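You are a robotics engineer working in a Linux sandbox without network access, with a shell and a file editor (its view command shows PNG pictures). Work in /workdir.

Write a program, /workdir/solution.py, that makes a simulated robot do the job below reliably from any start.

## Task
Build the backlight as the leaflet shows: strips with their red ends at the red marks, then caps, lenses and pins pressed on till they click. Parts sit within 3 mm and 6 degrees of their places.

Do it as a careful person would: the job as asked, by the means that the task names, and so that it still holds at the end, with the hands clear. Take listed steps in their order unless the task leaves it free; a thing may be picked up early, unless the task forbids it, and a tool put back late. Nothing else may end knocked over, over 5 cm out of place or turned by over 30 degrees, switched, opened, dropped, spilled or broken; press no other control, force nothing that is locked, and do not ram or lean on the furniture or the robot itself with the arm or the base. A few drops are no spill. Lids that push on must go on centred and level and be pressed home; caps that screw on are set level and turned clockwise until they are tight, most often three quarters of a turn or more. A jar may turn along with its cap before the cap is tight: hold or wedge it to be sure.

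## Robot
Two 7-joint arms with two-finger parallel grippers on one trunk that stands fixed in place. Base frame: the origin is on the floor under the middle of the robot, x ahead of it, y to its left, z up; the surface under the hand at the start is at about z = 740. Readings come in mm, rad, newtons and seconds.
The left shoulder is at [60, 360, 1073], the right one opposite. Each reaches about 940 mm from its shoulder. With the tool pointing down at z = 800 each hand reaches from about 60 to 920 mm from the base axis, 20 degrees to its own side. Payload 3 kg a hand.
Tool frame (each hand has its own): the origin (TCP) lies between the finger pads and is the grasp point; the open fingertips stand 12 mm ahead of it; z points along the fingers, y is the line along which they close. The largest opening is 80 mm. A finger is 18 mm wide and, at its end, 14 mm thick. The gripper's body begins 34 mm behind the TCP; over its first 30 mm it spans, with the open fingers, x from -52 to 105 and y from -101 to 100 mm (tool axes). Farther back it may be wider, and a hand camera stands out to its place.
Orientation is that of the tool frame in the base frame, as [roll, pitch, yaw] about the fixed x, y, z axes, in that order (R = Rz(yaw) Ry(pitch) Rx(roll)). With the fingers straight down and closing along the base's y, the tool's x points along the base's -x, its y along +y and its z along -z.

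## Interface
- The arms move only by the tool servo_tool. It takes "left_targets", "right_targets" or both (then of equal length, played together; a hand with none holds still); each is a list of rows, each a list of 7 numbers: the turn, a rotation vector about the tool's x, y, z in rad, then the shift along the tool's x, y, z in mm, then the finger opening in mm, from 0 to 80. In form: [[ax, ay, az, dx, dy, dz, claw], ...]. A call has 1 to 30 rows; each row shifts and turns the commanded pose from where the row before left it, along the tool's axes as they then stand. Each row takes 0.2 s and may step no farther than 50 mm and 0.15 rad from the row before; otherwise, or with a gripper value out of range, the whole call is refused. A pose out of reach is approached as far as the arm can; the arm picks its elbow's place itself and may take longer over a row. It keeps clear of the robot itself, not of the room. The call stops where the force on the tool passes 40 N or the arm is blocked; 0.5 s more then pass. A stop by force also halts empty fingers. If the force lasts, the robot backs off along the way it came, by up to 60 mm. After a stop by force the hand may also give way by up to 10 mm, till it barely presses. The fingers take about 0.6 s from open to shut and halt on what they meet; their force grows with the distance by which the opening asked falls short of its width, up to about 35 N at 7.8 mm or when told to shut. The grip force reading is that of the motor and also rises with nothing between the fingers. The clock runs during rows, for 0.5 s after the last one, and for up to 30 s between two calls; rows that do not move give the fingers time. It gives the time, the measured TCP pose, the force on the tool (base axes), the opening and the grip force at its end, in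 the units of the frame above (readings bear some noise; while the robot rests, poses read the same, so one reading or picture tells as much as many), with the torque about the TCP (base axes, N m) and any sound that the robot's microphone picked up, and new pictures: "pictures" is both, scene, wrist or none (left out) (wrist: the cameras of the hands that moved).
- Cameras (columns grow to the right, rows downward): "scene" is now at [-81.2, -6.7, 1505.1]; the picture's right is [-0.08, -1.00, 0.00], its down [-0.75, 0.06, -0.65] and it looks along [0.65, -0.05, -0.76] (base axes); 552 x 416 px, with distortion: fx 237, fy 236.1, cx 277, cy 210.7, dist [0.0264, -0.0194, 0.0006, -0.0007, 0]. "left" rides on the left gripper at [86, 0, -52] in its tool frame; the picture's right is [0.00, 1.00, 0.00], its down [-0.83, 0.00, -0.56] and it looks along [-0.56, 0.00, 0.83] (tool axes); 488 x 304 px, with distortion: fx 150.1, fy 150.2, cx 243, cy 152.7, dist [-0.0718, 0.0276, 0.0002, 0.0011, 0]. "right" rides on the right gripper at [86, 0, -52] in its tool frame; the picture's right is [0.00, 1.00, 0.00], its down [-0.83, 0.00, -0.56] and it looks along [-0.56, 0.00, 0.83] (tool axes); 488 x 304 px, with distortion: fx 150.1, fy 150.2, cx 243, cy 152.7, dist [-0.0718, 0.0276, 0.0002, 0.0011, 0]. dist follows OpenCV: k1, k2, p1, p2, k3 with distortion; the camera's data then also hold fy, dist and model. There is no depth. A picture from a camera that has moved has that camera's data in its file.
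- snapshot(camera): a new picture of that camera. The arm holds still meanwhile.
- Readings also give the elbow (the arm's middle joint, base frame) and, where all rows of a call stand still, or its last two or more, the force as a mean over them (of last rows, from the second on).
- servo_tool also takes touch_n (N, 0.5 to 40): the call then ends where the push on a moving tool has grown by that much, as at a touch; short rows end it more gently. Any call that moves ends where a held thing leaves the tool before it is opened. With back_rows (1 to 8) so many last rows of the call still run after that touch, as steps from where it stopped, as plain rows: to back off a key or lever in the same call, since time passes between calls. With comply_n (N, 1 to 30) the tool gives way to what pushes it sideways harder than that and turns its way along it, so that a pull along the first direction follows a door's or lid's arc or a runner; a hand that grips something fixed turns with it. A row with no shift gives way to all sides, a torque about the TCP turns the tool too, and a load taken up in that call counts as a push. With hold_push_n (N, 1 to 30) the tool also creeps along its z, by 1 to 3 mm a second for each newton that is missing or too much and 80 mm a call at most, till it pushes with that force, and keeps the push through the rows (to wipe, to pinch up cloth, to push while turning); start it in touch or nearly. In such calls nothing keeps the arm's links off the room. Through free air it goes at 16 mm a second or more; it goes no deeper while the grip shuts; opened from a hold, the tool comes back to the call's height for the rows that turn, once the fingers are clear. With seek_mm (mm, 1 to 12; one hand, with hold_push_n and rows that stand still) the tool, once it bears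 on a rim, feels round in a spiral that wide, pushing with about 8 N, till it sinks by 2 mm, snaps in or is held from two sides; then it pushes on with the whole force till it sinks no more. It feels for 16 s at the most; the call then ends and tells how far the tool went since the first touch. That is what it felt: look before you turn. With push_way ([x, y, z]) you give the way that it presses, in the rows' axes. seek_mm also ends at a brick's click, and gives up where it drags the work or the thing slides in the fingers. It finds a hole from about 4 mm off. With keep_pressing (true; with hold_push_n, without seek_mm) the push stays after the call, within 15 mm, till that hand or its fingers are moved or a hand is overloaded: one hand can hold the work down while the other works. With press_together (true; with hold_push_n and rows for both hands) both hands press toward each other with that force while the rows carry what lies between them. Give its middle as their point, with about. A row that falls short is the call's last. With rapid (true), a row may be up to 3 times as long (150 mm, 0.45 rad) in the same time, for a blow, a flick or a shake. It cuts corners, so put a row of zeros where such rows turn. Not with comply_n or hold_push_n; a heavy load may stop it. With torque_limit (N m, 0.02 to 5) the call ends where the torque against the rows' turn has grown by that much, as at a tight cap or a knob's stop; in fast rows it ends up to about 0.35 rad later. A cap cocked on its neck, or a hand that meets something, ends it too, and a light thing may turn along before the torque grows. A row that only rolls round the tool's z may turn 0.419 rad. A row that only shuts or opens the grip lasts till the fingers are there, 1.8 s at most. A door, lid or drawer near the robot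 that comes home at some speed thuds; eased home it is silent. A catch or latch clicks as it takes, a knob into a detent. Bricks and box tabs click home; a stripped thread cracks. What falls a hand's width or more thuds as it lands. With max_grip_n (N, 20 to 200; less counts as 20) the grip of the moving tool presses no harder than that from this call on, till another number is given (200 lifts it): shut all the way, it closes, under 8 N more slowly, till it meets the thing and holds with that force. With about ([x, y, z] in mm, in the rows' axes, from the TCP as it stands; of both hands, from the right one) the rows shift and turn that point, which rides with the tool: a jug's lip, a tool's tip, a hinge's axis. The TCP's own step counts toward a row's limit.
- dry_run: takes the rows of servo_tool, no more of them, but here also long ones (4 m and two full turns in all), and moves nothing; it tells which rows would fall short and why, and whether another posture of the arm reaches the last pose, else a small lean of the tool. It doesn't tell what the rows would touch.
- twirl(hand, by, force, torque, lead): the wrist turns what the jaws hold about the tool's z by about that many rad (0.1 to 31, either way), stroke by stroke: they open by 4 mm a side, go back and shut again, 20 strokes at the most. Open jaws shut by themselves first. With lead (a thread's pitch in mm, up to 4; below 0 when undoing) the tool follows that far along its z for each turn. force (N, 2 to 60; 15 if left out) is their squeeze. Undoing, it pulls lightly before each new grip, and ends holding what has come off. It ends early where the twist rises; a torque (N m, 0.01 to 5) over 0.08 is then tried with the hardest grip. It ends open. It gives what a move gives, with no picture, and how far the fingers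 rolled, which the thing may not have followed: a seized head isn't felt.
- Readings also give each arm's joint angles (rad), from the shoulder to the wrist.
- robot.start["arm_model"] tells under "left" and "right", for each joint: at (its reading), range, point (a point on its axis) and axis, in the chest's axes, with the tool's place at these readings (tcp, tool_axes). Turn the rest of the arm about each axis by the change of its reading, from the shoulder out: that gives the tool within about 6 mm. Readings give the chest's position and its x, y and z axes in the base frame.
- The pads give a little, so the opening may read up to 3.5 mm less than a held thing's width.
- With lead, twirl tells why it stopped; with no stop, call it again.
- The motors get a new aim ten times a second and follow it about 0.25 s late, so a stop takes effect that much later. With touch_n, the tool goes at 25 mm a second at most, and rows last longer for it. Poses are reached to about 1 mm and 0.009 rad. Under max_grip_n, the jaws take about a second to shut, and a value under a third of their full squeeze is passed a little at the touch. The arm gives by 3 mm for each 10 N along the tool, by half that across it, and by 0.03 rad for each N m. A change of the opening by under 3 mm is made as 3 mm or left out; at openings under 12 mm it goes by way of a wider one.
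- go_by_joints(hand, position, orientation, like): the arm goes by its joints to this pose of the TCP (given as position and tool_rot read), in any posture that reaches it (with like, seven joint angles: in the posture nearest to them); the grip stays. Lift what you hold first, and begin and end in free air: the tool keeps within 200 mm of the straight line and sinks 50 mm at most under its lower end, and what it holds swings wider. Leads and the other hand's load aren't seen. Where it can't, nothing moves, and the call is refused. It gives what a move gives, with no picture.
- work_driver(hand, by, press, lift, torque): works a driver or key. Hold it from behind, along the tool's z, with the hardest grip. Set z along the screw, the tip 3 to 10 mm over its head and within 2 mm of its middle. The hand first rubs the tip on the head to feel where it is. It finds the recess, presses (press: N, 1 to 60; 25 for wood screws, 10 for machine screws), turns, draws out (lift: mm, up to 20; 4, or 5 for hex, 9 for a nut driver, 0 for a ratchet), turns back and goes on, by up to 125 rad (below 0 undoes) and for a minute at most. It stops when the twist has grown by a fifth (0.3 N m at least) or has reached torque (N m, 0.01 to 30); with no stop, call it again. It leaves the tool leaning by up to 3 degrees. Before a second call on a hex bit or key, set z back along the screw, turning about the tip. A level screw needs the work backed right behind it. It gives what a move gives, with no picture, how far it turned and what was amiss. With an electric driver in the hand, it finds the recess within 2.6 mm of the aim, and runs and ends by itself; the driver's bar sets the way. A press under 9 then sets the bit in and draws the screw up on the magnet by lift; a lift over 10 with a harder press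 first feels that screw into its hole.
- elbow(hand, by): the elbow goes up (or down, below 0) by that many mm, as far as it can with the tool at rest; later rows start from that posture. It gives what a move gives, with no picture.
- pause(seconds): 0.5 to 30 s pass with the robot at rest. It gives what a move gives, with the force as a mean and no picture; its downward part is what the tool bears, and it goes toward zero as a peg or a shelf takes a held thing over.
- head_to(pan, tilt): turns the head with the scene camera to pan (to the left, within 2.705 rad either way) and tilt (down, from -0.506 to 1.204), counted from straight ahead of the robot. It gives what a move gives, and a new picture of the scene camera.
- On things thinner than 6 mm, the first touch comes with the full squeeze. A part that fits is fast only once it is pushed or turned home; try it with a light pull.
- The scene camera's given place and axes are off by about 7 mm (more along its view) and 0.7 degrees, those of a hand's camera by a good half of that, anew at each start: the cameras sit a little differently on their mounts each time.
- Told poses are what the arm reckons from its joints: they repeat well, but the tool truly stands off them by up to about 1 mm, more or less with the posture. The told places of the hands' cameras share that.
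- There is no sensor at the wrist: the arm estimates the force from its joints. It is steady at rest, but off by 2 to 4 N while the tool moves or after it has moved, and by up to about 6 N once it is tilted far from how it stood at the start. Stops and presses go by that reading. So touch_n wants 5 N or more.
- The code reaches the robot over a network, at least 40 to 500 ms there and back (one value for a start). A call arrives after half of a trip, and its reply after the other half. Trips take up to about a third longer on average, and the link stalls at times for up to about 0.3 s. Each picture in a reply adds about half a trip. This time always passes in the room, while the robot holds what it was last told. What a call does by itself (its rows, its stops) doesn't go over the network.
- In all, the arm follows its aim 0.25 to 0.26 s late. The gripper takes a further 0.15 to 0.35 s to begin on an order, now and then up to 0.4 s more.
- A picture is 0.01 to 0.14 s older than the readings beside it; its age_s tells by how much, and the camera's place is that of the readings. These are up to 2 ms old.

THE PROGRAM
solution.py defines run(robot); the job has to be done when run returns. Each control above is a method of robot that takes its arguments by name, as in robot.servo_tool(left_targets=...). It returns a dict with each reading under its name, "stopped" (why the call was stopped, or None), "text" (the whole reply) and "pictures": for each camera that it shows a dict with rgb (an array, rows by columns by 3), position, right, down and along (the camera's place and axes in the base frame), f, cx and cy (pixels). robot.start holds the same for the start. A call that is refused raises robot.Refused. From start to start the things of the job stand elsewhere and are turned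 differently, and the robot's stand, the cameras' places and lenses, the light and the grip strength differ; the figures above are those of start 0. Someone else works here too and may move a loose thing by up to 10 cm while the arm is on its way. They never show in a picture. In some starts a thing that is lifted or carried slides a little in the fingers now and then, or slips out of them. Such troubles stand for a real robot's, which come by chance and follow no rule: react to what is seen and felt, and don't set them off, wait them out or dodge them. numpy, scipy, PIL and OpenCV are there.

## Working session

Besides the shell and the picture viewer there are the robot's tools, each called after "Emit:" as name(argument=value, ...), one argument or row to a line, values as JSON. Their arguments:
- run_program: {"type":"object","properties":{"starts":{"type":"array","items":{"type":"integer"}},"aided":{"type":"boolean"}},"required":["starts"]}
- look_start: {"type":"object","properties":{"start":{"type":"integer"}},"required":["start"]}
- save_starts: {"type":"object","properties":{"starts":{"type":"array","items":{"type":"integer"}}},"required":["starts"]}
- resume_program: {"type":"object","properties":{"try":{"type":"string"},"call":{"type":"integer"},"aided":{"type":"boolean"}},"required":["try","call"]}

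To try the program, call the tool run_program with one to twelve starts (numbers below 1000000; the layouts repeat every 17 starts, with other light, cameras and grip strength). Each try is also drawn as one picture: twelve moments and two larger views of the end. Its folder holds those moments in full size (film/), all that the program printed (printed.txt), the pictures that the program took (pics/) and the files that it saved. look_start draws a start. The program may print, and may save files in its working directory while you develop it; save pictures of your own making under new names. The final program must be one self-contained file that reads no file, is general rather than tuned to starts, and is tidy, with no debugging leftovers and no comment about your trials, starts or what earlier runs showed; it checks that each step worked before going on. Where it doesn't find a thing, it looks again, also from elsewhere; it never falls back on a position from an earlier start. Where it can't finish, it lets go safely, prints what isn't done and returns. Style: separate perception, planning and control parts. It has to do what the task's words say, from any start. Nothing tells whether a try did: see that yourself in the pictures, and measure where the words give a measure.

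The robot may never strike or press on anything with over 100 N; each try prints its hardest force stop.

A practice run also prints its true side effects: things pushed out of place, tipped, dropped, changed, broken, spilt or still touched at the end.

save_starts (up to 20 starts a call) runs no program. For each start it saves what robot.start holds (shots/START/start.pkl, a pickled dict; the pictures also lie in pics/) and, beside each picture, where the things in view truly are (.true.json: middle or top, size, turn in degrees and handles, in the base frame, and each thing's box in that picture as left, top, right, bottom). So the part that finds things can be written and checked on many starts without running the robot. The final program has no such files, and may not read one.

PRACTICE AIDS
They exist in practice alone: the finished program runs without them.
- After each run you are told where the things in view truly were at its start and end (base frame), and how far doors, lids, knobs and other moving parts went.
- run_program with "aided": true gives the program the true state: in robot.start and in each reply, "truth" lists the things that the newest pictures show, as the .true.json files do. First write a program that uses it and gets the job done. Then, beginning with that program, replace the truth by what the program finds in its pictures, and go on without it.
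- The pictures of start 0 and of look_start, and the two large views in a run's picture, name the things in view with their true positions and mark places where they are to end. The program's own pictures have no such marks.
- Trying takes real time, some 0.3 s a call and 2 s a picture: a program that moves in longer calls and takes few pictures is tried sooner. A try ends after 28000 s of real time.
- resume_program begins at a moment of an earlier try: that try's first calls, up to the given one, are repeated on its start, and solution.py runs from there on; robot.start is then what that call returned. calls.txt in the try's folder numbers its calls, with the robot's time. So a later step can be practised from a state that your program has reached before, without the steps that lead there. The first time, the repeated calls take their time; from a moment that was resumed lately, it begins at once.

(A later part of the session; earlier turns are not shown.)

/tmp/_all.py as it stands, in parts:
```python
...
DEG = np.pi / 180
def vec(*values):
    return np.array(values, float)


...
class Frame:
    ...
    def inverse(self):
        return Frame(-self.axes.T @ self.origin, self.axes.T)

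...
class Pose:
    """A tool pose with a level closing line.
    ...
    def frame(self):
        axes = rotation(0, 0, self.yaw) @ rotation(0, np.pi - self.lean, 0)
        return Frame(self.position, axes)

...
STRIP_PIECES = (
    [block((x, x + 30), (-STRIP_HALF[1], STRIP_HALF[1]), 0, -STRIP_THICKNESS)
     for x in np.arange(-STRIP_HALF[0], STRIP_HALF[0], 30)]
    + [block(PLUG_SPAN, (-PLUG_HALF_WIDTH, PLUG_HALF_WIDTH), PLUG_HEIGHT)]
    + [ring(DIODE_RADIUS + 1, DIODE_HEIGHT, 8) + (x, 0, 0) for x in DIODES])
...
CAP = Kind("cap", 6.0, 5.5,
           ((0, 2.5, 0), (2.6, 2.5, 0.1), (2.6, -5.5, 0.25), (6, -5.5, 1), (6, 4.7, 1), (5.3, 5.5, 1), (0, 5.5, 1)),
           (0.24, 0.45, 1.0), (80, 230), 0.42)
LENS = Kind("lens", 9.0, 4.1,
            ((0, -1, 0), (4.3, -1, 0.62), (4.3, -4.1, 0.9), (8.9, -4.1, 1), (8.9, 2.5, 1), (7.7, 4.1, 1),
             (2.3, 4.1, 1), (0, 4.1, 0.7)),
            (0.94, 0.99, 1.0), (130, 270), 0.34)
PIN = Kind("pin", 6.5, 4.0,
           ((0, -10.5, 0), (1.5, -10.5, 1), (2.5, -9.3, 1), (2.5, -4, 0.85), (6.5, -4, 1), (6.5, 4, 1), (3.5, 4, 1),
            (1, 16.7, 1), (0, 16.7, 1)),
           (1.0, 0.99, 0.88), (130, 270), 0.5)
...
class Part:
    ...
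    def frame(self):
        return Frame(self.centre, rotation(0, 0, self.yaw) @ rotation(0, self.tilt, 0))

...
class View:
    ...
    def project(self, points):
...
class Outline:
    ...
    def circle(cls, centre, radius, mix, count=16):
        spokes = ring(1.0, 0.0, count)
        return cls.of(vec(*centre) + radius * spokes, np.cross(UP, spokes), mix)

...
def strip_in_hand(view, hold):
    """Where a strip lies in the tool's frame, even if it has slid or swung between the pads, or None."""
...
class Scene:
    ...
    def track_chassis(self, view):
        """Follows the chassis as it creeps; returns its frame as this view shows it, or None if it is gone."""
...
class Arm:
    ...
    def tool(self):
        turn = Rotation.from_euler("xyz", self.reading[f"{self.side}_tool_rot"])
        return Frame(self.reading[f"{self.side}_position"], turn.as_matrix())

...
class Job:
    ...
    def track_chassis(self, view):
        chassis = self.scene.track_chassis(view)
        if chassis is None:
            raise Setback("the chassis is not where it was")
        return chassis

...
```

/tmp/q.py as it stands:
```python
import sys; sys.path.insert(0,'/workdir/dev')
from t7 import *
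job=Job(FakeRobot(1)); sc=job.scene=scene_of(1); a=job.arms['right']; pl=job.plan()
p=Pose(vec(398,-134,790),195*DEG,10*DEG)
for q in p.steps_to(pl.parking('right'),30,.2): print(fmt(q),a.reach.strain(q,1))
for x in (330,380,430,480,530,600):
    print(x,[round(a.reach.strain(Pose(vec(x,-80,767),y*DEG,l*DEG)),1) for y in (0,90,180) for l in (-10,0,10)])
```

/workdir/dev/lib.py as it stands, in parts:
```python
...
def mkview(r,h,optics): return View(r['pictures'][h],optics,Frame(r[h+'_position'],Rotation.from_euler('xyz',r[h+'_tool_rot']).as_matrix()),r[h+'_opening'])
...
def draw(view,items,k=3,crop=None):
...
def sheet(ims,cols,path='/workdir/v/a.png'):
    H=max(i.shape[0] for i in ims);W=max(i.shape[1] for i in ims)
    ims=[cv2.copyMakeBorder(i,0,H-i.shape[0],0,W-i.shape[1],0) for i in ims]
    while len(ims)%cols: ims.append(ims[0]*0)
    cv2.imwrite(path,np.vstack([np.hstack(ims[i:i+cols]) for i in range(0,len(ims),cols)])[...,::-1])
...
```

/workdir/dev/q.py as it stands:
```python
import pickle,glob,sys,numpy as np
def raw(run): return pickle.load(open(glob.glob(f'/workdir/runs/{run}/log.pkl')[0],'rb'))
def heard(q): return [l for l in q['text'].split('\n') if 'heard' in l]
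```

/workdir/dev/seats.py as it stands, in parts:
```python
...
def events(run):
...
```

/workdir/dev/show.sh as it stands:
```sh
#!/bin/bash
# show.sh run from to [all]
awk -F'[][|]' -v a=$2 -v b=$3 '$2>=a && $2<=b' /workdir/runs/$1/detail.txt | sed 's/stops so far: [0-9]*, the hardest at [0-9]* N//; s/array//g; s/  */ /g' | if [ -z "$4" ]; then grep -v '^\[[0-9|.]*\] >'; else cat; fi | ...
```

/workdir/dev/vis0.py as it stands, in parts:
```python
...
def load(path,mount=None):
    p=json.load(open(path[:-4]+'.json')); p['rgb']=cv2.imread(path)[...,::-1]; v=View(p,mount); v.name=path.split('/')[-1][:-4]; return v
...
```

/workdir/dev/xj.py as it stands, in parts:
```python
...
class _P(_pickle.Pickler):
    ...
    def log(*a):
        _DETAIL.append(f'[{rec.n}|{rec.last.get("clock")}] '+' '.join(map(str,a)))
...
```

```bash
cd /workdir && python3 - <<'E'
import sys; sys.path.insert(0,'dev')
from q import *
from seats import *
import collections
C=collections.Counter()
for run in sorted(glob.glob('/workdir/runs/013*')):
    L=raw(run.split('/')[-1])
    for n,k,q in L:
        for h in heard(q): C[h]+=1
    for e in events(run):
        if not e['click'] and e['kind']!='pin':
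            H=[(i-e['n'],h[7:]) for i in range(e['n']-1,min(len(L),e['n']+len(e['steps'])+5)) for h in heard(L[i][2])]
            if H: print(run[-2:],e['n'],e['kind'],H)
print(C)
L=raw('013_start24')
for i in list(range(72,83))+list(range(235,246)):
    n,k,q=L[i]; print(' ',i,q['right_position'],q['right_contact_force'],q['right_moment'],q['right_opening'],q['right_grasp_force'],heard(q),(q['stopped'] or '')[:20])
E
```

```text
17 226 lens [(0, 'snap'), (8, 'pop')]
23 195 lens [(0, 'snap'), (8, 'pop')]
30 195 lens [(0, 'snap')]
Counter({'heard: snap': 162, 'heard: pop': 6})
  72 [649.4, -167.6, 790.3] [-2.0, -1.0, 0.7] [0.1, -0.22, 0.02] 11.0 26.3 [] 
  73 [649.7, -167.9, 774.3] [-1.1, -1.7, 0.8] [0.09, -0.18, 0.15] 11.0 25.8 [] stopped in row 7 (ri
  74 [649.7, -167.9, 774.6] [-1.1, -0.4, 0.2] [0.05, -0.16, 0.01] 10.8 26.1 [] stopped in row 3 (ri
  75 [649.6, -168.1, 769.9] [-0.6, 2.2, 3.3] [-0.19, -0.22, 0.11] 10.8 25.4 [] 
  76 [649.8, -168.2, 768.6] [-4.0, 0.8, 16.9] [-0.25, -0.16, 0.11] 10.8 26.1 [] 
  77 [650.3, -168.0, 765.9] [-6.0, -0.6, 25.2] [-0.21, -0.07, 0.11] 10.8 26.3 [] 
  78 [650.3, -168.0, 765.9] [-7.5, -2.3, 33.1] [-0.23, -0.04, 0.13] 10.8 25.7 [] 
  79 [650.3, -168.0, 765.9] [-5.7, -1.2, 36.2] [-0.23, -0.03, 0.12] 10.8 26.2 [] 
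  80 [651.0, -168.2, 766.1] [-2.9, -0.5, 4.8] [-0.04, -0.18, -0.01] 10.8 26.1 [] stopped in row 3 (ri
  81 [651.0, -168.3, 766.1] [-3.4, -0.8, 5.9] [-0.05, -0.17, -0.01] 10.8 26.2 [] 
  82 [648.9, -168.0, 789.2] [-0.9, -1.1, -1.7] [0.21, -0.21, 0.08] 10.8 25.7 [] 
  235 [398.9, -202.5, 776.2] [-0.6, -1.1, 1.1] [0.12, -0.19, 0.05] 11.0 25.4 [] stopped in row 7 (ri
  236 [398.8, -202.8, 775.4] [-0.2, -1.3, 0.9] [0.15, -0.13, 0.01] 11.0 26.1 [] stopped in row 2 (ri
  237 [398.6, -203.0, 771.4] [-1.9, -1.1, 1.3] [0.05, -0.3, -0.01] 10.8 26.0 [] 
  238 [399.6, -202.9, 767.8] [-0.2, 0.1, 1.7] [0.01, -0.07, 0.01] 11.0 25.5 [] stopped in row 5 (ri
  239 [399.8, -202.8, 767.7] [-1.0, 0.0, 1.3] [-0.01, -0.32, -0.07] 11.0 25.7 [] stopped in row 6 (ri
  240 [400.4, -203.3, 767.9] [-1.1, -0.4, 5.5] [0.01, -0.34, -0.04] 11.0 25.7 [] stopped in row 5 (ri
  241 [401.1, -203.3, 767.8] [-1.8, -0.8, 5.8] [-0.01, -0.26, -0.07] 11.0 26.0 [] stopped in row 6 (ri
  242 [402.1, -203.5, 767.5] [-2.4, -0.6, 7.5] [-0.06, -0.27, -0.04] 11.0 26.6 [] stopped in row 5 (ri
  243 [402.1, -203.5, 767.4] [-2.5, -0.5, 7.7] [-0.07, -0.29, -0.06] 11.0 26.1 [] 
  244 [398.2, -202.8, 791.7] [-0.8, -0.5, 0.0] [0.11, -0.13, -0.08] 11.0 26.3 [] 
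  245 [401.4, -203.4, 771.8] [-0.6, -0.7, -0.4] [0.16, -0.08, -0.16] 11.0 25.8 [] stopped in row 8 (ri
```

```bash
cd /workdir && cat >> dev/lib.py <<'E'

def state(run,n):
    """the job as it stood at the last ADVANCE up to call n"""
    import io
    S=pickle.load(open(f'/workdir/runs/{run}/states.pkl','rb')); k=max(x for x in S if x<=n)
    class U(pickle.Unpickler):
        def persistent_load(s,i): return None if i=='robot' else {'cap':CAP,'lens':LENS,'pin':PIN}[i]
    return U(io.BytesIO(S[k])).load()
def rawlog(run): return pickle.load(open(f'/workdir/runs/{run}/log.pkl','rb'))
def viewat(L,i,job):
    q=dict(L[i][2]); last=next(x[2] for x in L[i::-1] if 'clock' in x[2])
    h=next(h for h in ('left','right') if h in q['pictures']); p=dict(q['pictures'][h]); p['rgb']=cv2.imdecode(np.frombuffer(p['rgb'],np.uint8),1) if isinstance(p['rgb'],bytes) else p['rgb']
    return mkview({**last,'pictures':{h:p}},h,job.arms[h].optics)
def crop(view,point,r,k,marks=()):
    im=cv2.resize((view.rgb*view.optics.gain).clip(0,255).astype(np.uint8),None,fx=k,fy=k,interpolation=cv2.INTER_CUBIC)
    for P in marks:
        for p in view.project(np.reshape(P,(-1,3))): cv2.circle(im,tuple(((p+.5)*k*16).astype(int).tolist()),14,(255,0,255),-1,cv2.LINE_AA,4)
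    return cv2.getRectSubPix(im,(int(2*r*k),int(2*r*k)),tuple(((view.project(point)+.5)*k).tolist()))
E
python3 - <<'E'
import sys; sys.path.insert(0,'dev')
from lib import *
ims=[]
for run,ns in (('013_start17',(265,297,305,342)),('013_start18',(460,470)),('013_start21',(415,)),('013_start23',(489,))):
    L=rawlog(run)
    for n in ns:
        while not L[n][2]['pictures']: n-=1
        job=state(run,n); v=viewat(L,n,job); c=v.tool((0,0,11))
        ims.append(crop(v,v.tool((0,0,24)),40,4))
sheet(ims,4)
E
```

```text
(no output)
```

View /workdir/v/a.png

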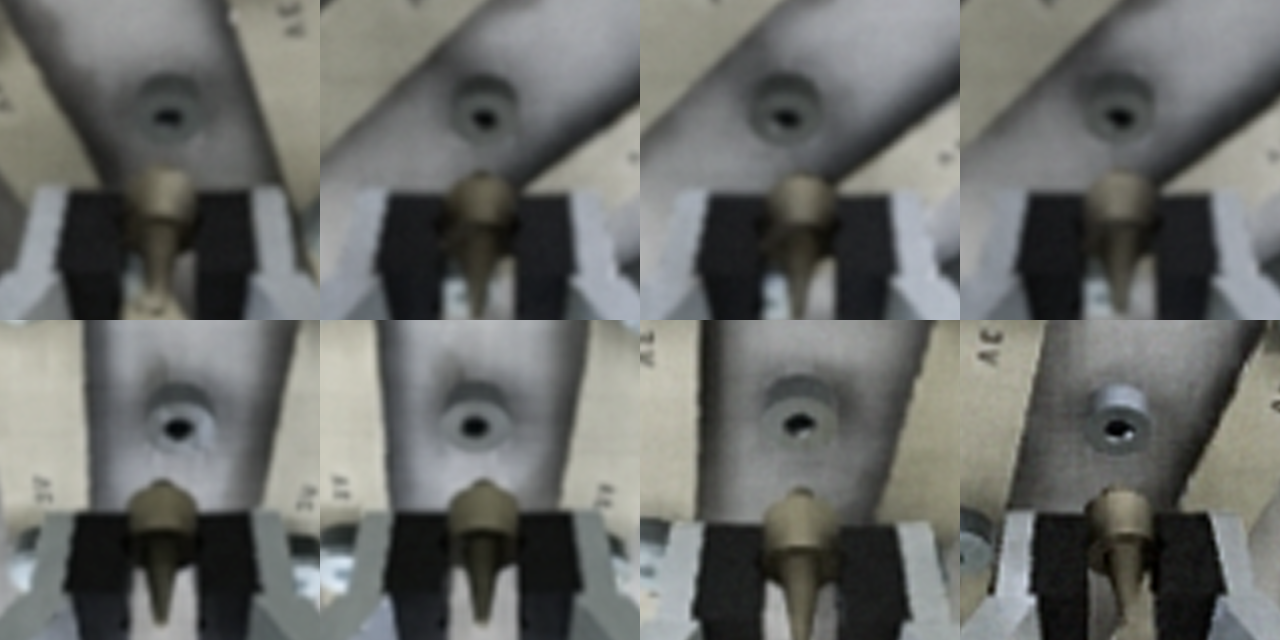

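```bash
cd /workdir && dev/show.sh 013_start31 24 110 | grep -v chassis; echo; dev/show.sh 013_start21 50 112 | grep -v 'chassis\|bear'
```

```text
[28|88.3] SURVEY 739.8 {'cha': (694, -2, -170), 'lea': (972, -112, 8), 'hol': (778, 271, 0), 'boa': (768, -405, 0), 'rac': (689, -249, -1)} strips 3 {'cap': 6, 'lens': 9,
[28|88.3] ADVANCE None
[33|132.5] lower right (689,-200,767.7 y-0 l-0) over 0.0 xy [ 0.2 -0.6] yaw 0.02 F [ 1.3 1.3 -1. ] 
[34|134.0] grip 18.7 [0.2 0. 7.5] seating
[35|140.6] in hand (([-0. , 0.5, -0.5]), ([0.1, 0. , 0.3]))
[36|142.3] in hand (([-0.1, 0.2, -0. ]), ([-0.2, 0.2, -0.1]))
[37|144.6] lower right (684,56,761.3 y190 l0) over -0.2 xy [-0. -0.] yaw -0.01 F [ 0.3 -0.5 3.4] 
[41|151.8] LAID
[41|151.8] ADVANCE None
[43|160.5] lower right (689,-251,767.8 y-0 l-0) over -0.1 xy [0.3 0.3] yaw 0.07 F [-0.2 -0.5 0.7] 
[44|162.0] grip 18.7 [0.3 0. 7.4] seating
[45|168.4] in hand (([ 0.2, 0.8, -0.3]), ([ 0. , 0.1, -0.2]))
[46|170.0] in hand (([-0.1, -0.1, -0.2]), ([0.1, 0.3, 0.1]))
[47|172.6] lower right (695,-3,761.2 y190 l0) over -0.7 xy [ 0. -0.1] yaw -0.18 F [-1.2 1.1 0.6] touch
[50|178.3] LAID
[50|178.3] ADVANCE None
[52|186.6] lower right (689,-301,767.7 y-0 l-0) over -0.4 xy [0.1 0.8] yaw 0.38 F [0.3 0.8 1.4] 
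[53|188.2] grip 18.7 [0.1 0. 7. ] seating
[54|194.5] in hand (([ 0.2, 0.6, -2.9]), ([-0. , -0.8, -0.1]))
[55|196.2] in hand (([ 0.1, -0. , 0.1]), ([0.2, 0.6, 0.1]))
[57|199.5] lower right (706,-62,762.9 y190 l-0) over 8.1 xy [0.2 0.4] yaw 0.02 F [-0.1 0.6 0.2] touch
[57|199.5] !! Trying again: the strip did not go over its studs.
[71|236.5] SURVEY 739.8 {'cha': (695, -1, -170), 'lea': (972, -108, 8), 'hol': (779, 270, 0), 'boa': (768, -404, 0), 'rac': (690, -250, 180)} strips 0 {'cap': 3, 'lens': 
[71|236.5] ADVANCE None
[73|256.4] in hand (([-0.1, 0.1, 0.2]), ([-0.2, -0.3, -0.1]))
[74|258.0] in hand (([ 0.2, -0. , 0.2]), ([-0.1, 0.2, 0. ]))
[76|261.2] lower right (706,-62,762.9 y190 l-0) over 8.7 xy [-0.1 0.4] yaw 0.01 F [ 0.6 -1. 0.6] touch
[76|261.2] !! Trying again: the strip did not go over its studs.
[91|299.2] !! Trying again: the right hand lost its load.
[101|326.8] SURVEY 739.8 {'cha': (695, -2, -170), 'lea': (972, -108, 8), 'hol': (779, 271, 0), 'boa': (768, -405, 0), 'rac': (689, -251, 0)} strips 1 {'cap': 6, 'lens': 9
[101|326.8] ADVANCE None
[103|352.6] lower right (494,-323,760.0 y201 l6) over -0.2 xy [-0.6 -0.2] yaw 0.01 F [ 1.9 -0.9 -0.6] 
[104|354.2] grip 18.7 [-0.6 0. 7.3] seating
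[105|360.8] in hand (([-0.5, -0.5, -2.7]), ([-0.1, -1. , -0. ]))
[106|362.6] in hand (([ 0.2, -0.3, 0.3]), ([ 0.2, -0. , 0.1]))
[107|365.0] lower right (706,-62,762.9 y10 l11) over 0.1 xy [0.5 0.1] yaw -0.08 F [ 0.2 -0.6 3.6] 

[52|180.1] LAID
[53|181.7] ADVANCE cap
[54|185.2] INSPECT right cap[ 647.6 -456.5 758.3] t0 y0 T cap d[ 0.4 -1.5 -1.3] t0 y-77.0
[55|187.8] examine 2 cap[ 647.7 -456.4 758.5] t0 y0 q [0.94, 0.89] T cap d[ 0.3 -1.6 -1.5] t0 y-77.0
[56|190.1] lower right (648,-456,768.0 y90 l0) over 0.1 xy [0.3 0.1] yaw -0.07 F [ 0.7 -0.9 -0.8] 
[57|191.5] grip 10.8 [0.1 0. 9.6] seating
[58|194.8] !! Trying again: the right hand lost its load.
[70|225.1] SURVEY 740.8 {'cha': (641, -55, -96), 'lea': (920, -12, 4), 'hol': (728, 220, 0), 'boa': (709, -474, 0), 'rac': (756, -326, 177)} strips 0 {'cap': 6, 'lens': 9
[70|225.1] ADVANCE cap
[71|242.1] INSPECT right cap[ 710. -454.5 758.3] t0 y0 T cap d[ 0. 0.5 -1.3] t0 y-90.0
[72|244.8] examine 2 cap[ 710. -453.9 757.6] t0 y0 q [0.96, 0.93] T cap d[ 0. -0.1 -0.6] t0 y-90.0
[73|247.3] lower right (710,-454,767.1 y-60 l0) over 0.1 xy [-0.3 -0.1] yaw -0.02 F [-1.2 0.7 0.8] 
[74|248.7] grip 10.5 [-0.1 0. 9.6] seating
[76|253.8] lower right (686,-195,768.5 y-60 l0) over 1.3 xy [ 0.5 -0.1] yaw -0.02 F [-1. -0.6 0.5] touch
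[81|260.3] SEATED 4
[81|260.3] ADVANCE cap
[82|264.0] INSPECT right cap[ 597.7 -504.8 746.3] t0 y0 T cap d[ 0.3 -0.2 -1.3] t0 y-82.0
[83|267.0] examine 2 cap[ 597.6 -504.4 745.9] t0 y0 q [0.94, 0.93] T cap d[ 0.4 -0.6 -0.9] t0 y-82.0
[84|269.3] lower right (598,-504,755.4 y-60 l0) over 0.2 xy [ 0.7 -0.7] yaw -0.08 F [-0.2 -0.2 0.5] 
[85|270.7] grip 10.5 [0.9 0. 9.7] seating
[88|277.1] lower right (627,-189,768.3 y-60 l0) over 1.6 xy [ 0.7 -0.4] yaw -0.31 F [-0.7 -0.7 -0.1] touch
[93|283.4] SEATED 5
[93|283.4] ADVANCE cap
[95|288.7] examine 2 cap[666.2 21.4 749.4] t95 y94 q [0.78, 0.85] T cap d[ 1.8 -0.4 -0.4] t180 y-46.0
[95|288.7] INSPECT right cap[666.2 21.4 749.4] t95 y94 T cap d[ 1.8 -0.4 -0.4] t180 y-46.0
[95|288.7] !! Trying again: a cap can't be taken.
[110|328.3] SURVEY 740.8 {'cha': (641, -55, -96), 'lea': (916, -4, 4), 'hol': (728, 221, 0), 'boa': (709, -474, 0), 'rac': (756, -327, 177)} strips 0 {'cap': 4, 'lens': 9
[110|328.3] ADVANCE cap
[112|346.5] examine 2 cap[ 812.9 -433. 747.2] t85 y-144 q [0.94, 0.92] T cap d[ 1.1 -1. -1.2] t85 y35.0
[112|346.5] INSPECT right cap[ 812.9 -433. 747.2] t85 y-144 T cap d[ 1.1 -1. -1.2] t85 y35.0
```

```bash
cd /workdir && dev/show.sh 013_start26 174 180; echo; dev/show.sh 013_start28 180 208; echo; dev/show.sh 013_start23 400 490 | grep -v 'chassis\|bear'; echo; dev/show.sh 013_start20 444 480
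```

```text
[174|433.5] SEATED 12
[174|433.5] ADVANCE lens
[175|436.6] INSPECT left lens[650.6 189.5 756.4] t0 y0 T lens d[50.4 30.5 -0.4] t0 y-90.0
[176|440.1] examine 2 lens[650.5 189.3 756.1] t0 y0 q [0.99, 0.95] T lens d[50.5 30.7 -0.1] t0 y-90.0
[177|442.7] lower left (651,189,765.6 y45 l0) over 0.1 xy [0.1 0. ] yaw 0.01 F [ 0.1 -1.1 1.7] 
[178|444.2] grip 16.8 [0.1 0. 9.6] seating
[178|444.2] !! Trying again: the left arm finds no way.

[181|475.6] INSPECT left lens[756. 160.9 756.4] t0 y0 T lens d[ 1. -0.9 -0.4] t0 y-133.0
[182|478.8] examine 2 lens[756.2 160.9 756.5] t0 y0 q [0.99, 0.97] T lens d[ 0.8 -0.9 -0.5] t0 y-133.0
[183|481.3] lower left (756,161,766.0 y75 l0) over 0.7 xy [ 0.3 -0.1] yaw -0.08 F [-1. 0.6 0.4] 
[184|482.7] grip 16.5 [-0. 0. 10.2] seating
[184|482.7] !! Trying again: the left arm finds no way.
[195|510.0] SURVEY 740.3 {'cha': (637, -149, 172), 'lea': (880, -140, -2), 'hol': (737, 205, 11), 'boa': (668, -505, 0), 'rac': (665, -364, 3)} strips 0 {'cap': 0, 'lens'
[195|510.0] ADVANCE lens
[196|521.5] !! Trying again: the left arm finds no way.
[205|546.4] SURVEY 740.3 {'cha': (637, -149, 173), 'lea': (876, -140, -2), 'hol': (737, 205, 11), 'boa': (667, -504, 0), 'rac': (664, -364, 3)} strips 0 {'cap': 0, 'lens'
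[205|546.4] ADVANCE lens
[206|558.0] !! Trying again: the left arm finds no way.

[400|1015.3] lower left (521,239,754.4 y-45 l-10) over 0.2 xy [-0.3 -0.4] yaw 0.11 F [-1.3 2.7 1.4] 
[402|1018.3] SET DOWN
[402|1018.3] ADVANCE pin
[404|1024.9] examine 2 pin[519.4 238.9 745.8] t90 y-44 q [0.87, 0.84] T cap d[ -21.4 -138.9 13.2] t0 y-52.0
[404|1024.9] INSPECT left pin[519.4 238.9 745.8] t90 y-44 T cap d[ -21.4 -138.9 13.2] t0 y-52.0
[405|1030.1] examine 3 pin[519.3 238.9 745.8] t90 y-44 q [0.87, 0.84, 0.49] T lens d[ -15.3 -208.9 11.2] t0 y-134.0
[406|1033.3] lower left (526,233,755.6 y-224 l35) over -0.2 xy [-0.2 0.4] yaw 0.11 F [ 1.2 -0.4 0.2] 
[407|1035.0] grip 11.3 [-1.3 0. 12.6] put lean -50
[411|1046.0] lower left (605,237,766.2 y-120 l-50) over 5.5 xy [-0.5 -0.1] yaw 0.06 F [ 0.7 -0.4 -3.1] touch
[413|1049.0] SET DOWN
[413|1049.0] ADVANCE pin
[416|1056.5] examine 2 pin[604.7 254.8 758. ] t85 y86 q [0.95, 0.86] T lens d[ -72.7 -172.8 -1. ] t0 y105.0
[416|1056.5] INSPECT left pin[604.7 254.8 758. ] t85 y86 T lens d[ -72.7 -172.8 -1. ] t0 y105.0
[417|1060.9] examine 3 pin[604.8 254.8 758.1] t90 y88 q [0.95, 0.86, 0.69] T lens d[ -72.8 -172.8 -1.1] t0 y105.0
[418|1064.0] lower left (605,263,767.9 y-94 l35) over -0.6 xy [-0.1 -0.5] yaw 0.05 F [-1.2 -0.2 2.9] 
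[419|1065.5] grip 11.3 [-1.4 0. 12.2] put lean -50
[423|1075.7] lower left (609,286,766.2 y-90 l-50) over 3.6 xy [-0.4 0.2] yaw 0.14 F [ 2. 1.4 -1.9] touch
[425|1078.7] SET DOWN
[425|1078.7] ADVANCE pin
[427|1085.0] examine 2 pin[607.9 303.9 757.9] t85 y91 q [0.95, 0.88] T cap d[-109.9 -203.9 1.1] t0 y-52.0
[427|1085.0] INSPECT left pin[607.9 303.9 757.9] t85 y91 T cap d[-109.9 -203.9 1.1] t0 y-52.0
[428|1089.4] examine 3 pin[608. 303.9 758. ] t90 y92 q [0.95, 0.89, 0.71] T lens d[ -5. -258.9 -1. ] t0 y-135.0
[429|1092.6] lower left (608,313,767.8 y-89 l35) over 0.1 xy [-0.3 0.3] yaw 0.09 F [-2.1 -1.7 0.7] 
[430|1094.0] grip 11.3 [-1.7 0. 13.2] put lean -50
[434|1103.7] lower left (609,235,766.2 y-90 l-50) over 4.7 xy [-0.4 0.3] yaw 0.42 F [-0.5 1.2 -2.4] touch
[436|1106.6] SET DOWN
[436|1106.6] ADVANCE pin
[438|1112.9] examine 2 pin[610.9 343. 746.9] t70 y-61 q [0.9, 0.87] T cap d[-112.9 -243. 12.1] t0 y-52.0
[438|1112.9] INSPECT left pin[610.9 343. 746.9] t70 y-61 T cap d[-112.9 -243. 12.1] t0 y-52.0
[439|1118.3] examine 3 pin[610.8 343. 747.1] t70 y-60 q [0.91, 0.86, 0.89] T lens d[ -7.8 -298. 9.9] t0 y-135.0
[440|1121.6] lower left (610,348,754.6 y-76 l0) over 0.1 xy [ 0.6 -0. ] yaw 0.21 F [-0.9 0.4 -1.1] 
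[441|1123.1] grip 11.6 [-4.9 -0. 7.6] put lean 0
[444|1131.3] lower left (676,402,754.2 y-30 l0) over 0.6 xy [-0.3 -0.5] yaw -0.0 F [-1.1 -0.7 2.6] 
[446|1134.3] SET DOWN
[446|1134.3] ADVANCE pin
[448|1141.4] examine 2 pin[681.3 397.4 745.8] t90 y-31 q [0.91, 0.89] T lens d[ -78.3 -352.4 11.2] t0 y-135.0
[448|1141.4] INSPECT left pin[681.3 397.4 745.8] t90 y-31 T lens d[ -78.3 -352.4 11.2] t0 y-135.0
[449|1146.1] examine 3 pin[681.3 397.6 745.8] t90 y-33 q [0.9, 0.88, 0.89] T lens d[ -78.3 -352.6 11.2] t0 y-135.0
[450|1149.4] lower left (686,395,756.1 y-31 l-45) over 0.0 xy [ 0.1 -0.6] yaw -0.11 F [ 1.5 1. -1.1] 
[451|1150.9] grip 11.3 [-2.7 -0. 11.8] put lean 41
[454|1160.3] lower left (609,304,766.6 y-90 l41) over 0.5 xy [ 0.4 -0.3] yaw 0.11 F [-0.9 0.4 0.5] touch
[456|1163.3] SET DOWN
[456|1163.3] ADVANCE pin
[458|1170.5] INSPECT right gone T lens d[ 27.6 334.5 -1.7] t0 y178.0
[458|1170.5] ADVANCE pin
[462|1185.0] examine 2 pin[607.5 257.8 757.8] t90 y92 q [0.95, 0.89] T lens d[ -75.5 -175.8 -0.8] t0 y105.0
[462|1185.0] INSPECT left pin[607.5 257.8 757.8] t90 y92 T lens d[ -75.5 -175.8 -0.8] t0 y105.0
[464|1194.6] examine 3 pin[607.4 257.9 757.8] t90 y92 q [0.95, 0.89, 0.92] T lens d[ -75.4 -175.9 -0.8] t0 y105.0
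[465|1197.9] lower left (607,267,767.3 y93 l-50) over -0.2 xy [0.2 0.5] yaw -0.11 F [-2.1 -1.6 2.4] 
[466|1199.4] grip 11.3 [-1. -0. 13.2] put lean 40
[468|1203.7] lower left (607,267,767.3 y93 l-50) over -0.1 xy [ 0.5 -0.3] yaw -0.05 F [-1.4 0.3 3.1] 
[470|1206.7] !! Trying again: there is no place for the pin.
[481|1234.5] SURVEY 739.1 {'cha': (574, -8, -27), 'lea': (872, -32, -4), 'hol': (678, 269, 0), 'boa': (644, -406, 9), 'rac': (662, -267, 2)} strips 0 {'cap': 0, 'lens': 0
[481|1234.5] ADVANCE pin
[482|1246.7] INSPECT right gone T lens d[ 44.1 124.5 -7.6] t0 y178.0
[482|1246.7] ADVANCE pin
[484|1253.7] INSPECT left pin[609.5 294.4 755.1] t0 y0 T cap d[-111.5 -194.4 3.9] t0 y-52.0
[485|1257.8] examine 2 pin[609.7 294.8 755.6] t0 y0 q [0.93, 0.9] T pin d[0.3 0.2 4.4] t0 y77.0
[486|1260.5] lower left (610,295,766.6 y45 l0) over 0.1 xy [0.4 0.4] yaw 0.07 F [0.6 0. 1.5] 
[487|1262.0] grip 11.6 [ 0.6 0. 11.1] seating
[490|1268.8] lower left (597,-53,765.8 y-15 l0) over 6.6 xy [ 0.9 -0.1] yaw 0.01 F [-1.2 0.1 0.3] touch

[446|1150.2] examine 2 lens[680.6 561.4 744.5] t180 y0 q [0.95, 0.87] T lens d[-0.6 -1.4 -0.5] t180 y-55.0
[447|1153.0] lower left (681,566,756.8 y-90 l35) over -0.0 xy [-0.3 0.1] yaw 0.35 F [-1.7 0.5 -1.5] 
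[448|1154.5] grip 16.5 [ 2.9 -0. 13. ] put lean -50
[450|1160.0] !! Trying again: the left hand lost its load.
[461|1189.6] SURVEY 740.2 {'cha': (616, 91, -87), 'lea': (844, 164, 0), 'hol': (679, 372, 0), 'boa': (557, -329, 168), 'rac': (674, -172, 0)} strips 0 {'cap': 0, 'lens': 
[461|1189.6] ADVANCE lens
[463|1204.7] INSPECT left lens[700.8 585.3 744.3] t180 y0 T lens d[ 0.2 -1.3 -0.3] t180 y14.0
[465|1210.0] !! Trying again: a lens is not where it was.
[476|1238.0] SURVEY 740.2 {'cha': (616, 91, -87), 'lea': (840, 168, 2), 'hol': (679, 372, 0), 'boa': (558, -328, 168), 'rac': (674, -172, 0)} strips 0 {'cap': 0, 'lens': 
[476|1238.0] ADVANCE lens
[477|1252.8] INSPECT right gone T cap d[ 23. 230.9 9.5] t0 y113.0
[477|1252.8] ADVANCE lens
[479|1260.4] INSPECT left lens[755.2 585.1 744.3] t180 y0 T lens d[-0.2 -2.1 -0.3] t180 y16.0
[480|1264.5] examine 2 lens[755.3 585.1 744.5] t180 y0 q [0.94, 0.86] T lens d[-0.3 -2.1 -0.5] t180 y16.0
```

```bash
cd /workdir && dev/show.sh 013_start20 425 501 | grep -v 'chassis\|bear\|ADV\|SURVEY' | cut -c1-130; grep -h "put lean" -A3 runs/013*/detail.txt | grep -c "lost its"; grep -h "put lean" runs/013*/detail.txt | wc -l;  grep -h "seating" runs/013*/detail.txt | wc -l
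```

```text
[425|1099.1] grip 16.8 [-2. 0. 9.7] put lean -45
[428|1107.8] lower left (683,555,755.5 y-60 l-45) over -0.0 xy [0.1 0.2] yaw -0.05 F [-1.5 -1.4 4.3] 
[430|1110.9] SET DOWN
[431|1114.0] INSPECT left lens[520.5 437.7 744.3] t0 y0 T lens d[-0.5 -1.7 -0.3] t0 y-170.0
[432|1119.3] examine 2 lens[520.4 437.9 744.2] t0 y0 q [0.95, 0.92] T lens d[-0.4 -1.9 -0.2] t0 y-170.0
[433|1122.0] lower left (521,438,754.8 y0 l-10) over 0.0 xy [ 0.2 -0.5] yaw 0.19 F [-1.1 1.1 -0.5] 
[434|1123.5] grip 16.5 [-1.3 0. 10.6] seating
[436|1130.7] lower left (555,88,768.2 y-105 l-10) over 1.0 xy [-0.3 -0.4] yaw 0.09 F [-1.1 1.9 0. ] touch
[442|1138.9] SEATED 17
[443|1143.1] INSPECT left lens[680.6 561.4 744.3] t180 y0 T lens d[-0.6 -1.4 -0.3] t180 y-55.0
[446|1150.2] examine 2 lens[680.6 561.4 744.5] t180 y0 q [0.95, 0.87] T lens d[-0.6 -1.4 -0.5] t180 y-55.0
[447|1153.0] lower left (681,566,756.8 y-90 l35) over -0.0 xy [-0.3 0.1] yaw 0.35 F [-1.7 0.5 -1.5] 
[448|1154.5] grip 16.5 [ 2.9 -0. 13. ] put lean -50
[450|1160.0] !! Trying again: the left hand lost its load.
[463|1204.7] INSPECT left lens[700.8 585.3 744.3] t180 y0 T lens d[ 0.2 -1.3 -0.3] t180 y14.0
[465|1210.0] !! Trying again: a lens is not where it was.
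[477|1252.8] INSPECT right gone T cap d[ 23. 230.9 9.5] t0 y113.0
[479|1260.4] INSPECT left lens[755.2 585.1 744.3] t180 y0 T lens d[-0.2 -2.1 -0.3] t180 y16.0
[480|1264.5] examine 2 lens[755.3 585.1 744.5] t180 y0 q [0.94, 0.86] T lens d[-0.3 -2.1 -0.5] t180 y16.0
[481|1267.2] lower left (754,590,756.9 y-75 l35) over 0.1 xy [-0.5 0.4] yaw 0.08 F [ 0.7 1.1 -0.3] 
[482|1268.8] grip 16.8 [ 2.7 0. 13.4] put lean -50
[485|1277.4] lower left (723,628,756.1 y-75 l-50) over -0.2 xy [-0.1 -0. ] yaw -0.02 F [1.6 0.9 1.6] 
[487|1280.3] SET DOWN
[490|1288.1] examine 2 lens[718.1 640.2 749.7] t85 y105 q [0.93, 0.91] T lens d[ 0.9 -2.2 -0.7] t90 y15.0
[490|1288.1] INSPECT left lens[718.1 640.2 749.7] t85 y105 T lens d[ 0.9 -2.2 -0.7] t90 y15.0
[491|1291.4] examine 3 lens[718.2 640.3 750.1] t85 y103 q [0.91, 0.91, 0.68] T lens d[ 0.8 -2.3 -1.1] t90 y15.0
[492|1294.7] lower left (716,647,757.5 y-76 l35) over 0.5 xy [-0.2 0.2] yaw 0.0 F [-1.2 2.4 0.4] 
[493|1296.2] grip 16.2 [-1.4 0. 10.6] put lean -50
[497|1306.8] lower left (722,633,755.3 y-75 l-50) over -0.0 xy [ 0.1 -0.3] yaw -0.31 F [0.7 0.4 2.5] 
[499|1309.7] SET DOWN
[501|1315.0] !! Not done: lens at (-80, -60), pin at (-40, 30), pin at (40, -30)
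[501|1315.0] !! clock cap
4
57
248
```

```bash
cd /workdir && python3 - <<'E'
import sys; sys.path.insert(0,'dev')
from lib import *
run='013_start31'; L=rawlog(run); ims=[]
for n in (46,55):
    job=state(run,n); v=viewat(L,n,job); sc=job.scene
    hold=Pose(vec(0,0,7.5),0,0).frame.inverse()
    h=strip_in_hand(v,hold)
    if h is None: hold=Pose(vec(0,0,7.5),np.pi,0).frame.inverse(); h=strip_in_hand(v,hold)
    v.load_boxes=[(lambda p:(p.min(0),p.max(0)))(h(np.vstack(STRIP_PIECES)))]
    ch=sc.track_chassis(v)
    print(h.inverse().origin,ch.origin,ch.yaw/DEG)
    ims.append(draw(v.of_load,[(v.tool@h,strip_outline)],k=2)); ims[-1]=np.hstack([ims[-1][:,200:780],draw(v,[(ch,sc.chassis_features)],k=2)])
sheet(ims,1)
E
```

```text
[ 0.12 -0.65  7.9 ] [695.03  -3.48 740.27] -169.75467804581683
[-0.09 -0.51  9.84] [694.94  -3.34 740.04] -169.8020569673534
```

View /workdir/v/a.png

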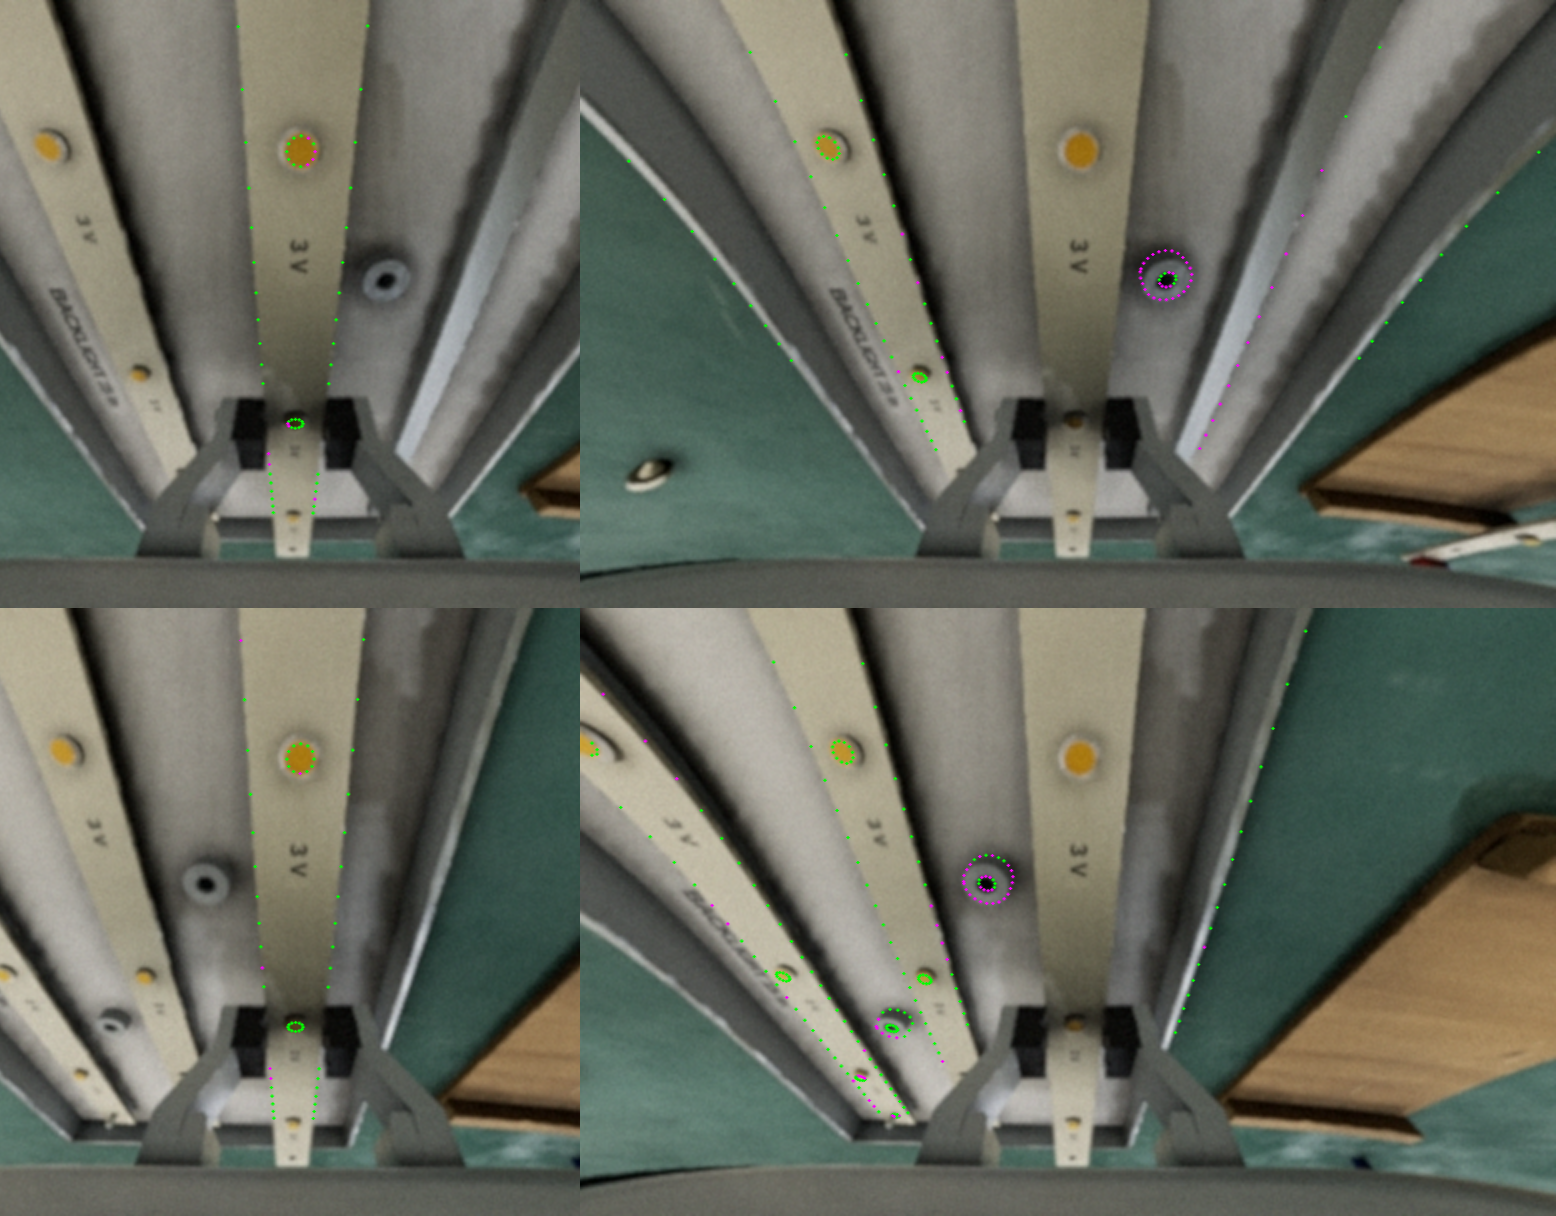

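```bash
cd /workdir && dev/show.sh 013_start20 395 426 | grep -v 'chassis\|bear\|ADV\|SURVEY' | cut -c1-130; echo; grep -h "put lean" -B2 runs/013*/detail.txt | head -0; python3 - <<'E'
import re,glob
for run in sorted(glob.glob('/workdir/runs/013*')):
    last=None; out=[]
    for l in open(run+'/detail.txt'):
        m=re.search(r'examine \d (\w+)\[.*?\] t(\d+)',l)
        if m: last=m[1][0]+m[2]
        m=re.search(r'lower \w+ \(\S+ y\S+ l(\S+)\) over (\S+)',l)
        if m: lean,over=m[1],m[2]
        m=re.search(r'put lean (\S+)',l)
        if m: out.append(f'{last}:{lean}>{m[1]}')
        if 'SET DOWN' in l and out: out[-1]+=f'({over})'
        if 'lost its' in l and out and '(' not in out[-1]: out[-1]+='(LOST)'
    print(run[-2:],*out)
E
```

```text
[400|1027.1] SEATED 16
[402|1035.0] examine 2 lens[520.5 438.9 749.4] t85 y86 q [0.91, 0.88] T lens d[-0.5 -1.9 -0.4] t90 y-2.0
[402|1035.0] INSPECT left lens[520.5 438.9 749.4] t85 y86 T lens d[-0.5 -1.9 -0.4] t90 y-2.0
[403|1037.8] examine 3 lens[520.8 438.9 749.8] t85 y86 q [0.91, 0.89, 0.64] T lens d[-0.8 -1.9 -0.8] t90 y-2.0
[404|1041.0] lower left (521,446,757.2 y-94 l35) over -0.4 xy [ 0.6 -0.4] yaw 0.12 F [-0.5 2.5 -1.6] 
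[405|1042.5] grip 16.5 [-1.4 -0. 9.5] put lean -50
[408|1055.0] lower left (522,446,755.3 y75 l-50) over -0.3 xy [-0.2 0.4] yaw 0.25 F [-1.3 0.1 1.6] 
[410|1058.1] SET DOWN
[411|1061.2] INSPECT left lens[691.3 462.7 744.3] t180 y0 T lens d[-0.3 -1.7 -0.3] t180 y90.0
[413|1065.8] examine 2 lens[691.3 462.8 744.3] t180 y0 q [0.96, 0.93] T lens d[-0.3 -1.8 -0.3] t180 y90.0
[414|1068.5] lower left (693,468,755.5 y75 l-50) over -0.2 xy [ 0.3 -0.4] yaw -0.22 F [-2.3 0.1 0.4] 
[415|1069.9] grip 16.5 [-5.1 0. 11.1] put lean 35
[418|1081.1] lower left (675,569,755.7 y-60 l35) over 0.1 xy [-0.3 0.5] yaw 0.15 F [-0.8 2.9 0.3] 
[420|1083.9] SET DOWN
[422|1090.8] examine 2 lens[677.3 562.2 749.6] t80 y120 q [0.88, 0.89] T lens d[ 0.7 -3.2 -0.6] t90 y30.0
[422|1090.8] INSPECT left lens[677.3 562.2 749.6] t80 y120 T lens d[ 0.7 -3.2 -0.6] t90 y30.0
[423|1094.2] examine 3 lens[677.9 561.9 749.8] t85 y118 q [0.9, 0.88, 0.61] T lens d[ 0.1 -2.9 -0.8] t90 y30.0
[424|1097.5] lower left (675,568,756.7 y-60 l35) over -0.1 xy [-0.5 0.3] yaw 0.23 F [-0.4 0.7 -1. ] 
[425|1099.1] grip 16.8 [-2. 0. 9.7] put lean -45

17 p90:-50>40(-0.1)(0.4)(0.6)(0.4)(0.2)
18 l90:0>0(-0.4) l90:0>0(-0.2) l90:35>-50(-0.4) p85:-45>40(6.1)(3.0)
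19 c180:35>-50(0.1) c80:35>-50(0.5) p85:-50>40(-0.7) p90:-50>40(-0.6)
20 c180:35>-50(-0.3) c80:35>-50(0.2)(-0.4)(-0.7)(-0.4) l180:30>-50(0.8) l85:35>-50(-0.3) l180:-50>35(0.1) l85:35>-45(-0.0) l180:35>-50(LOST) l180:35>-50(-0.2) l85:35>-50(-0.0)
21 c85:30>-50(0.4) c90:-50>35(1.4) c80:0>0(LOST) c95:0>0(2.2) p90:0>0(-0.1) p90:-50>40(LOST) p90:0>0(-0.2) p90:-50>40(-0.2) p85:-50>40(3.5) p95:0>0(LOST) p90:0>0(0.7) p90:-50>40(-0.8)
22 p90:-10>-10(-0.3) p80:0>0(-0.5) p95:35>-50(2.6) p90:35>-50(0.5)
23 p90:10>10(-0.1) p90:-10>-10(0.2) p90:35>-50(5.5) p90:35>-50(3.6) p90:35>-50(4.7) p70:0>0(0.6) p90:-45>41(0.5) p90:-50>40
24
26 p90:-50>40(0.0)
28 p85:-40>41(0.1) p90:-45>41(-0.1)
30 l180:30>-50(-0.6)(0.3) l90:35>-50(-0.6) p90:0>0(-0.3) p90:0>0(-0.1) p90:-50>40(-0.7) p90:35>-50(3.8) p90:-50>40(-0.3)(0.2)
31 c85:30>-50(0.1) l85:0>0(-0.3) l90:35>-50(0.1) p90:-45>40(0.9) p95:-50>41(-0.4)(0.6)
```

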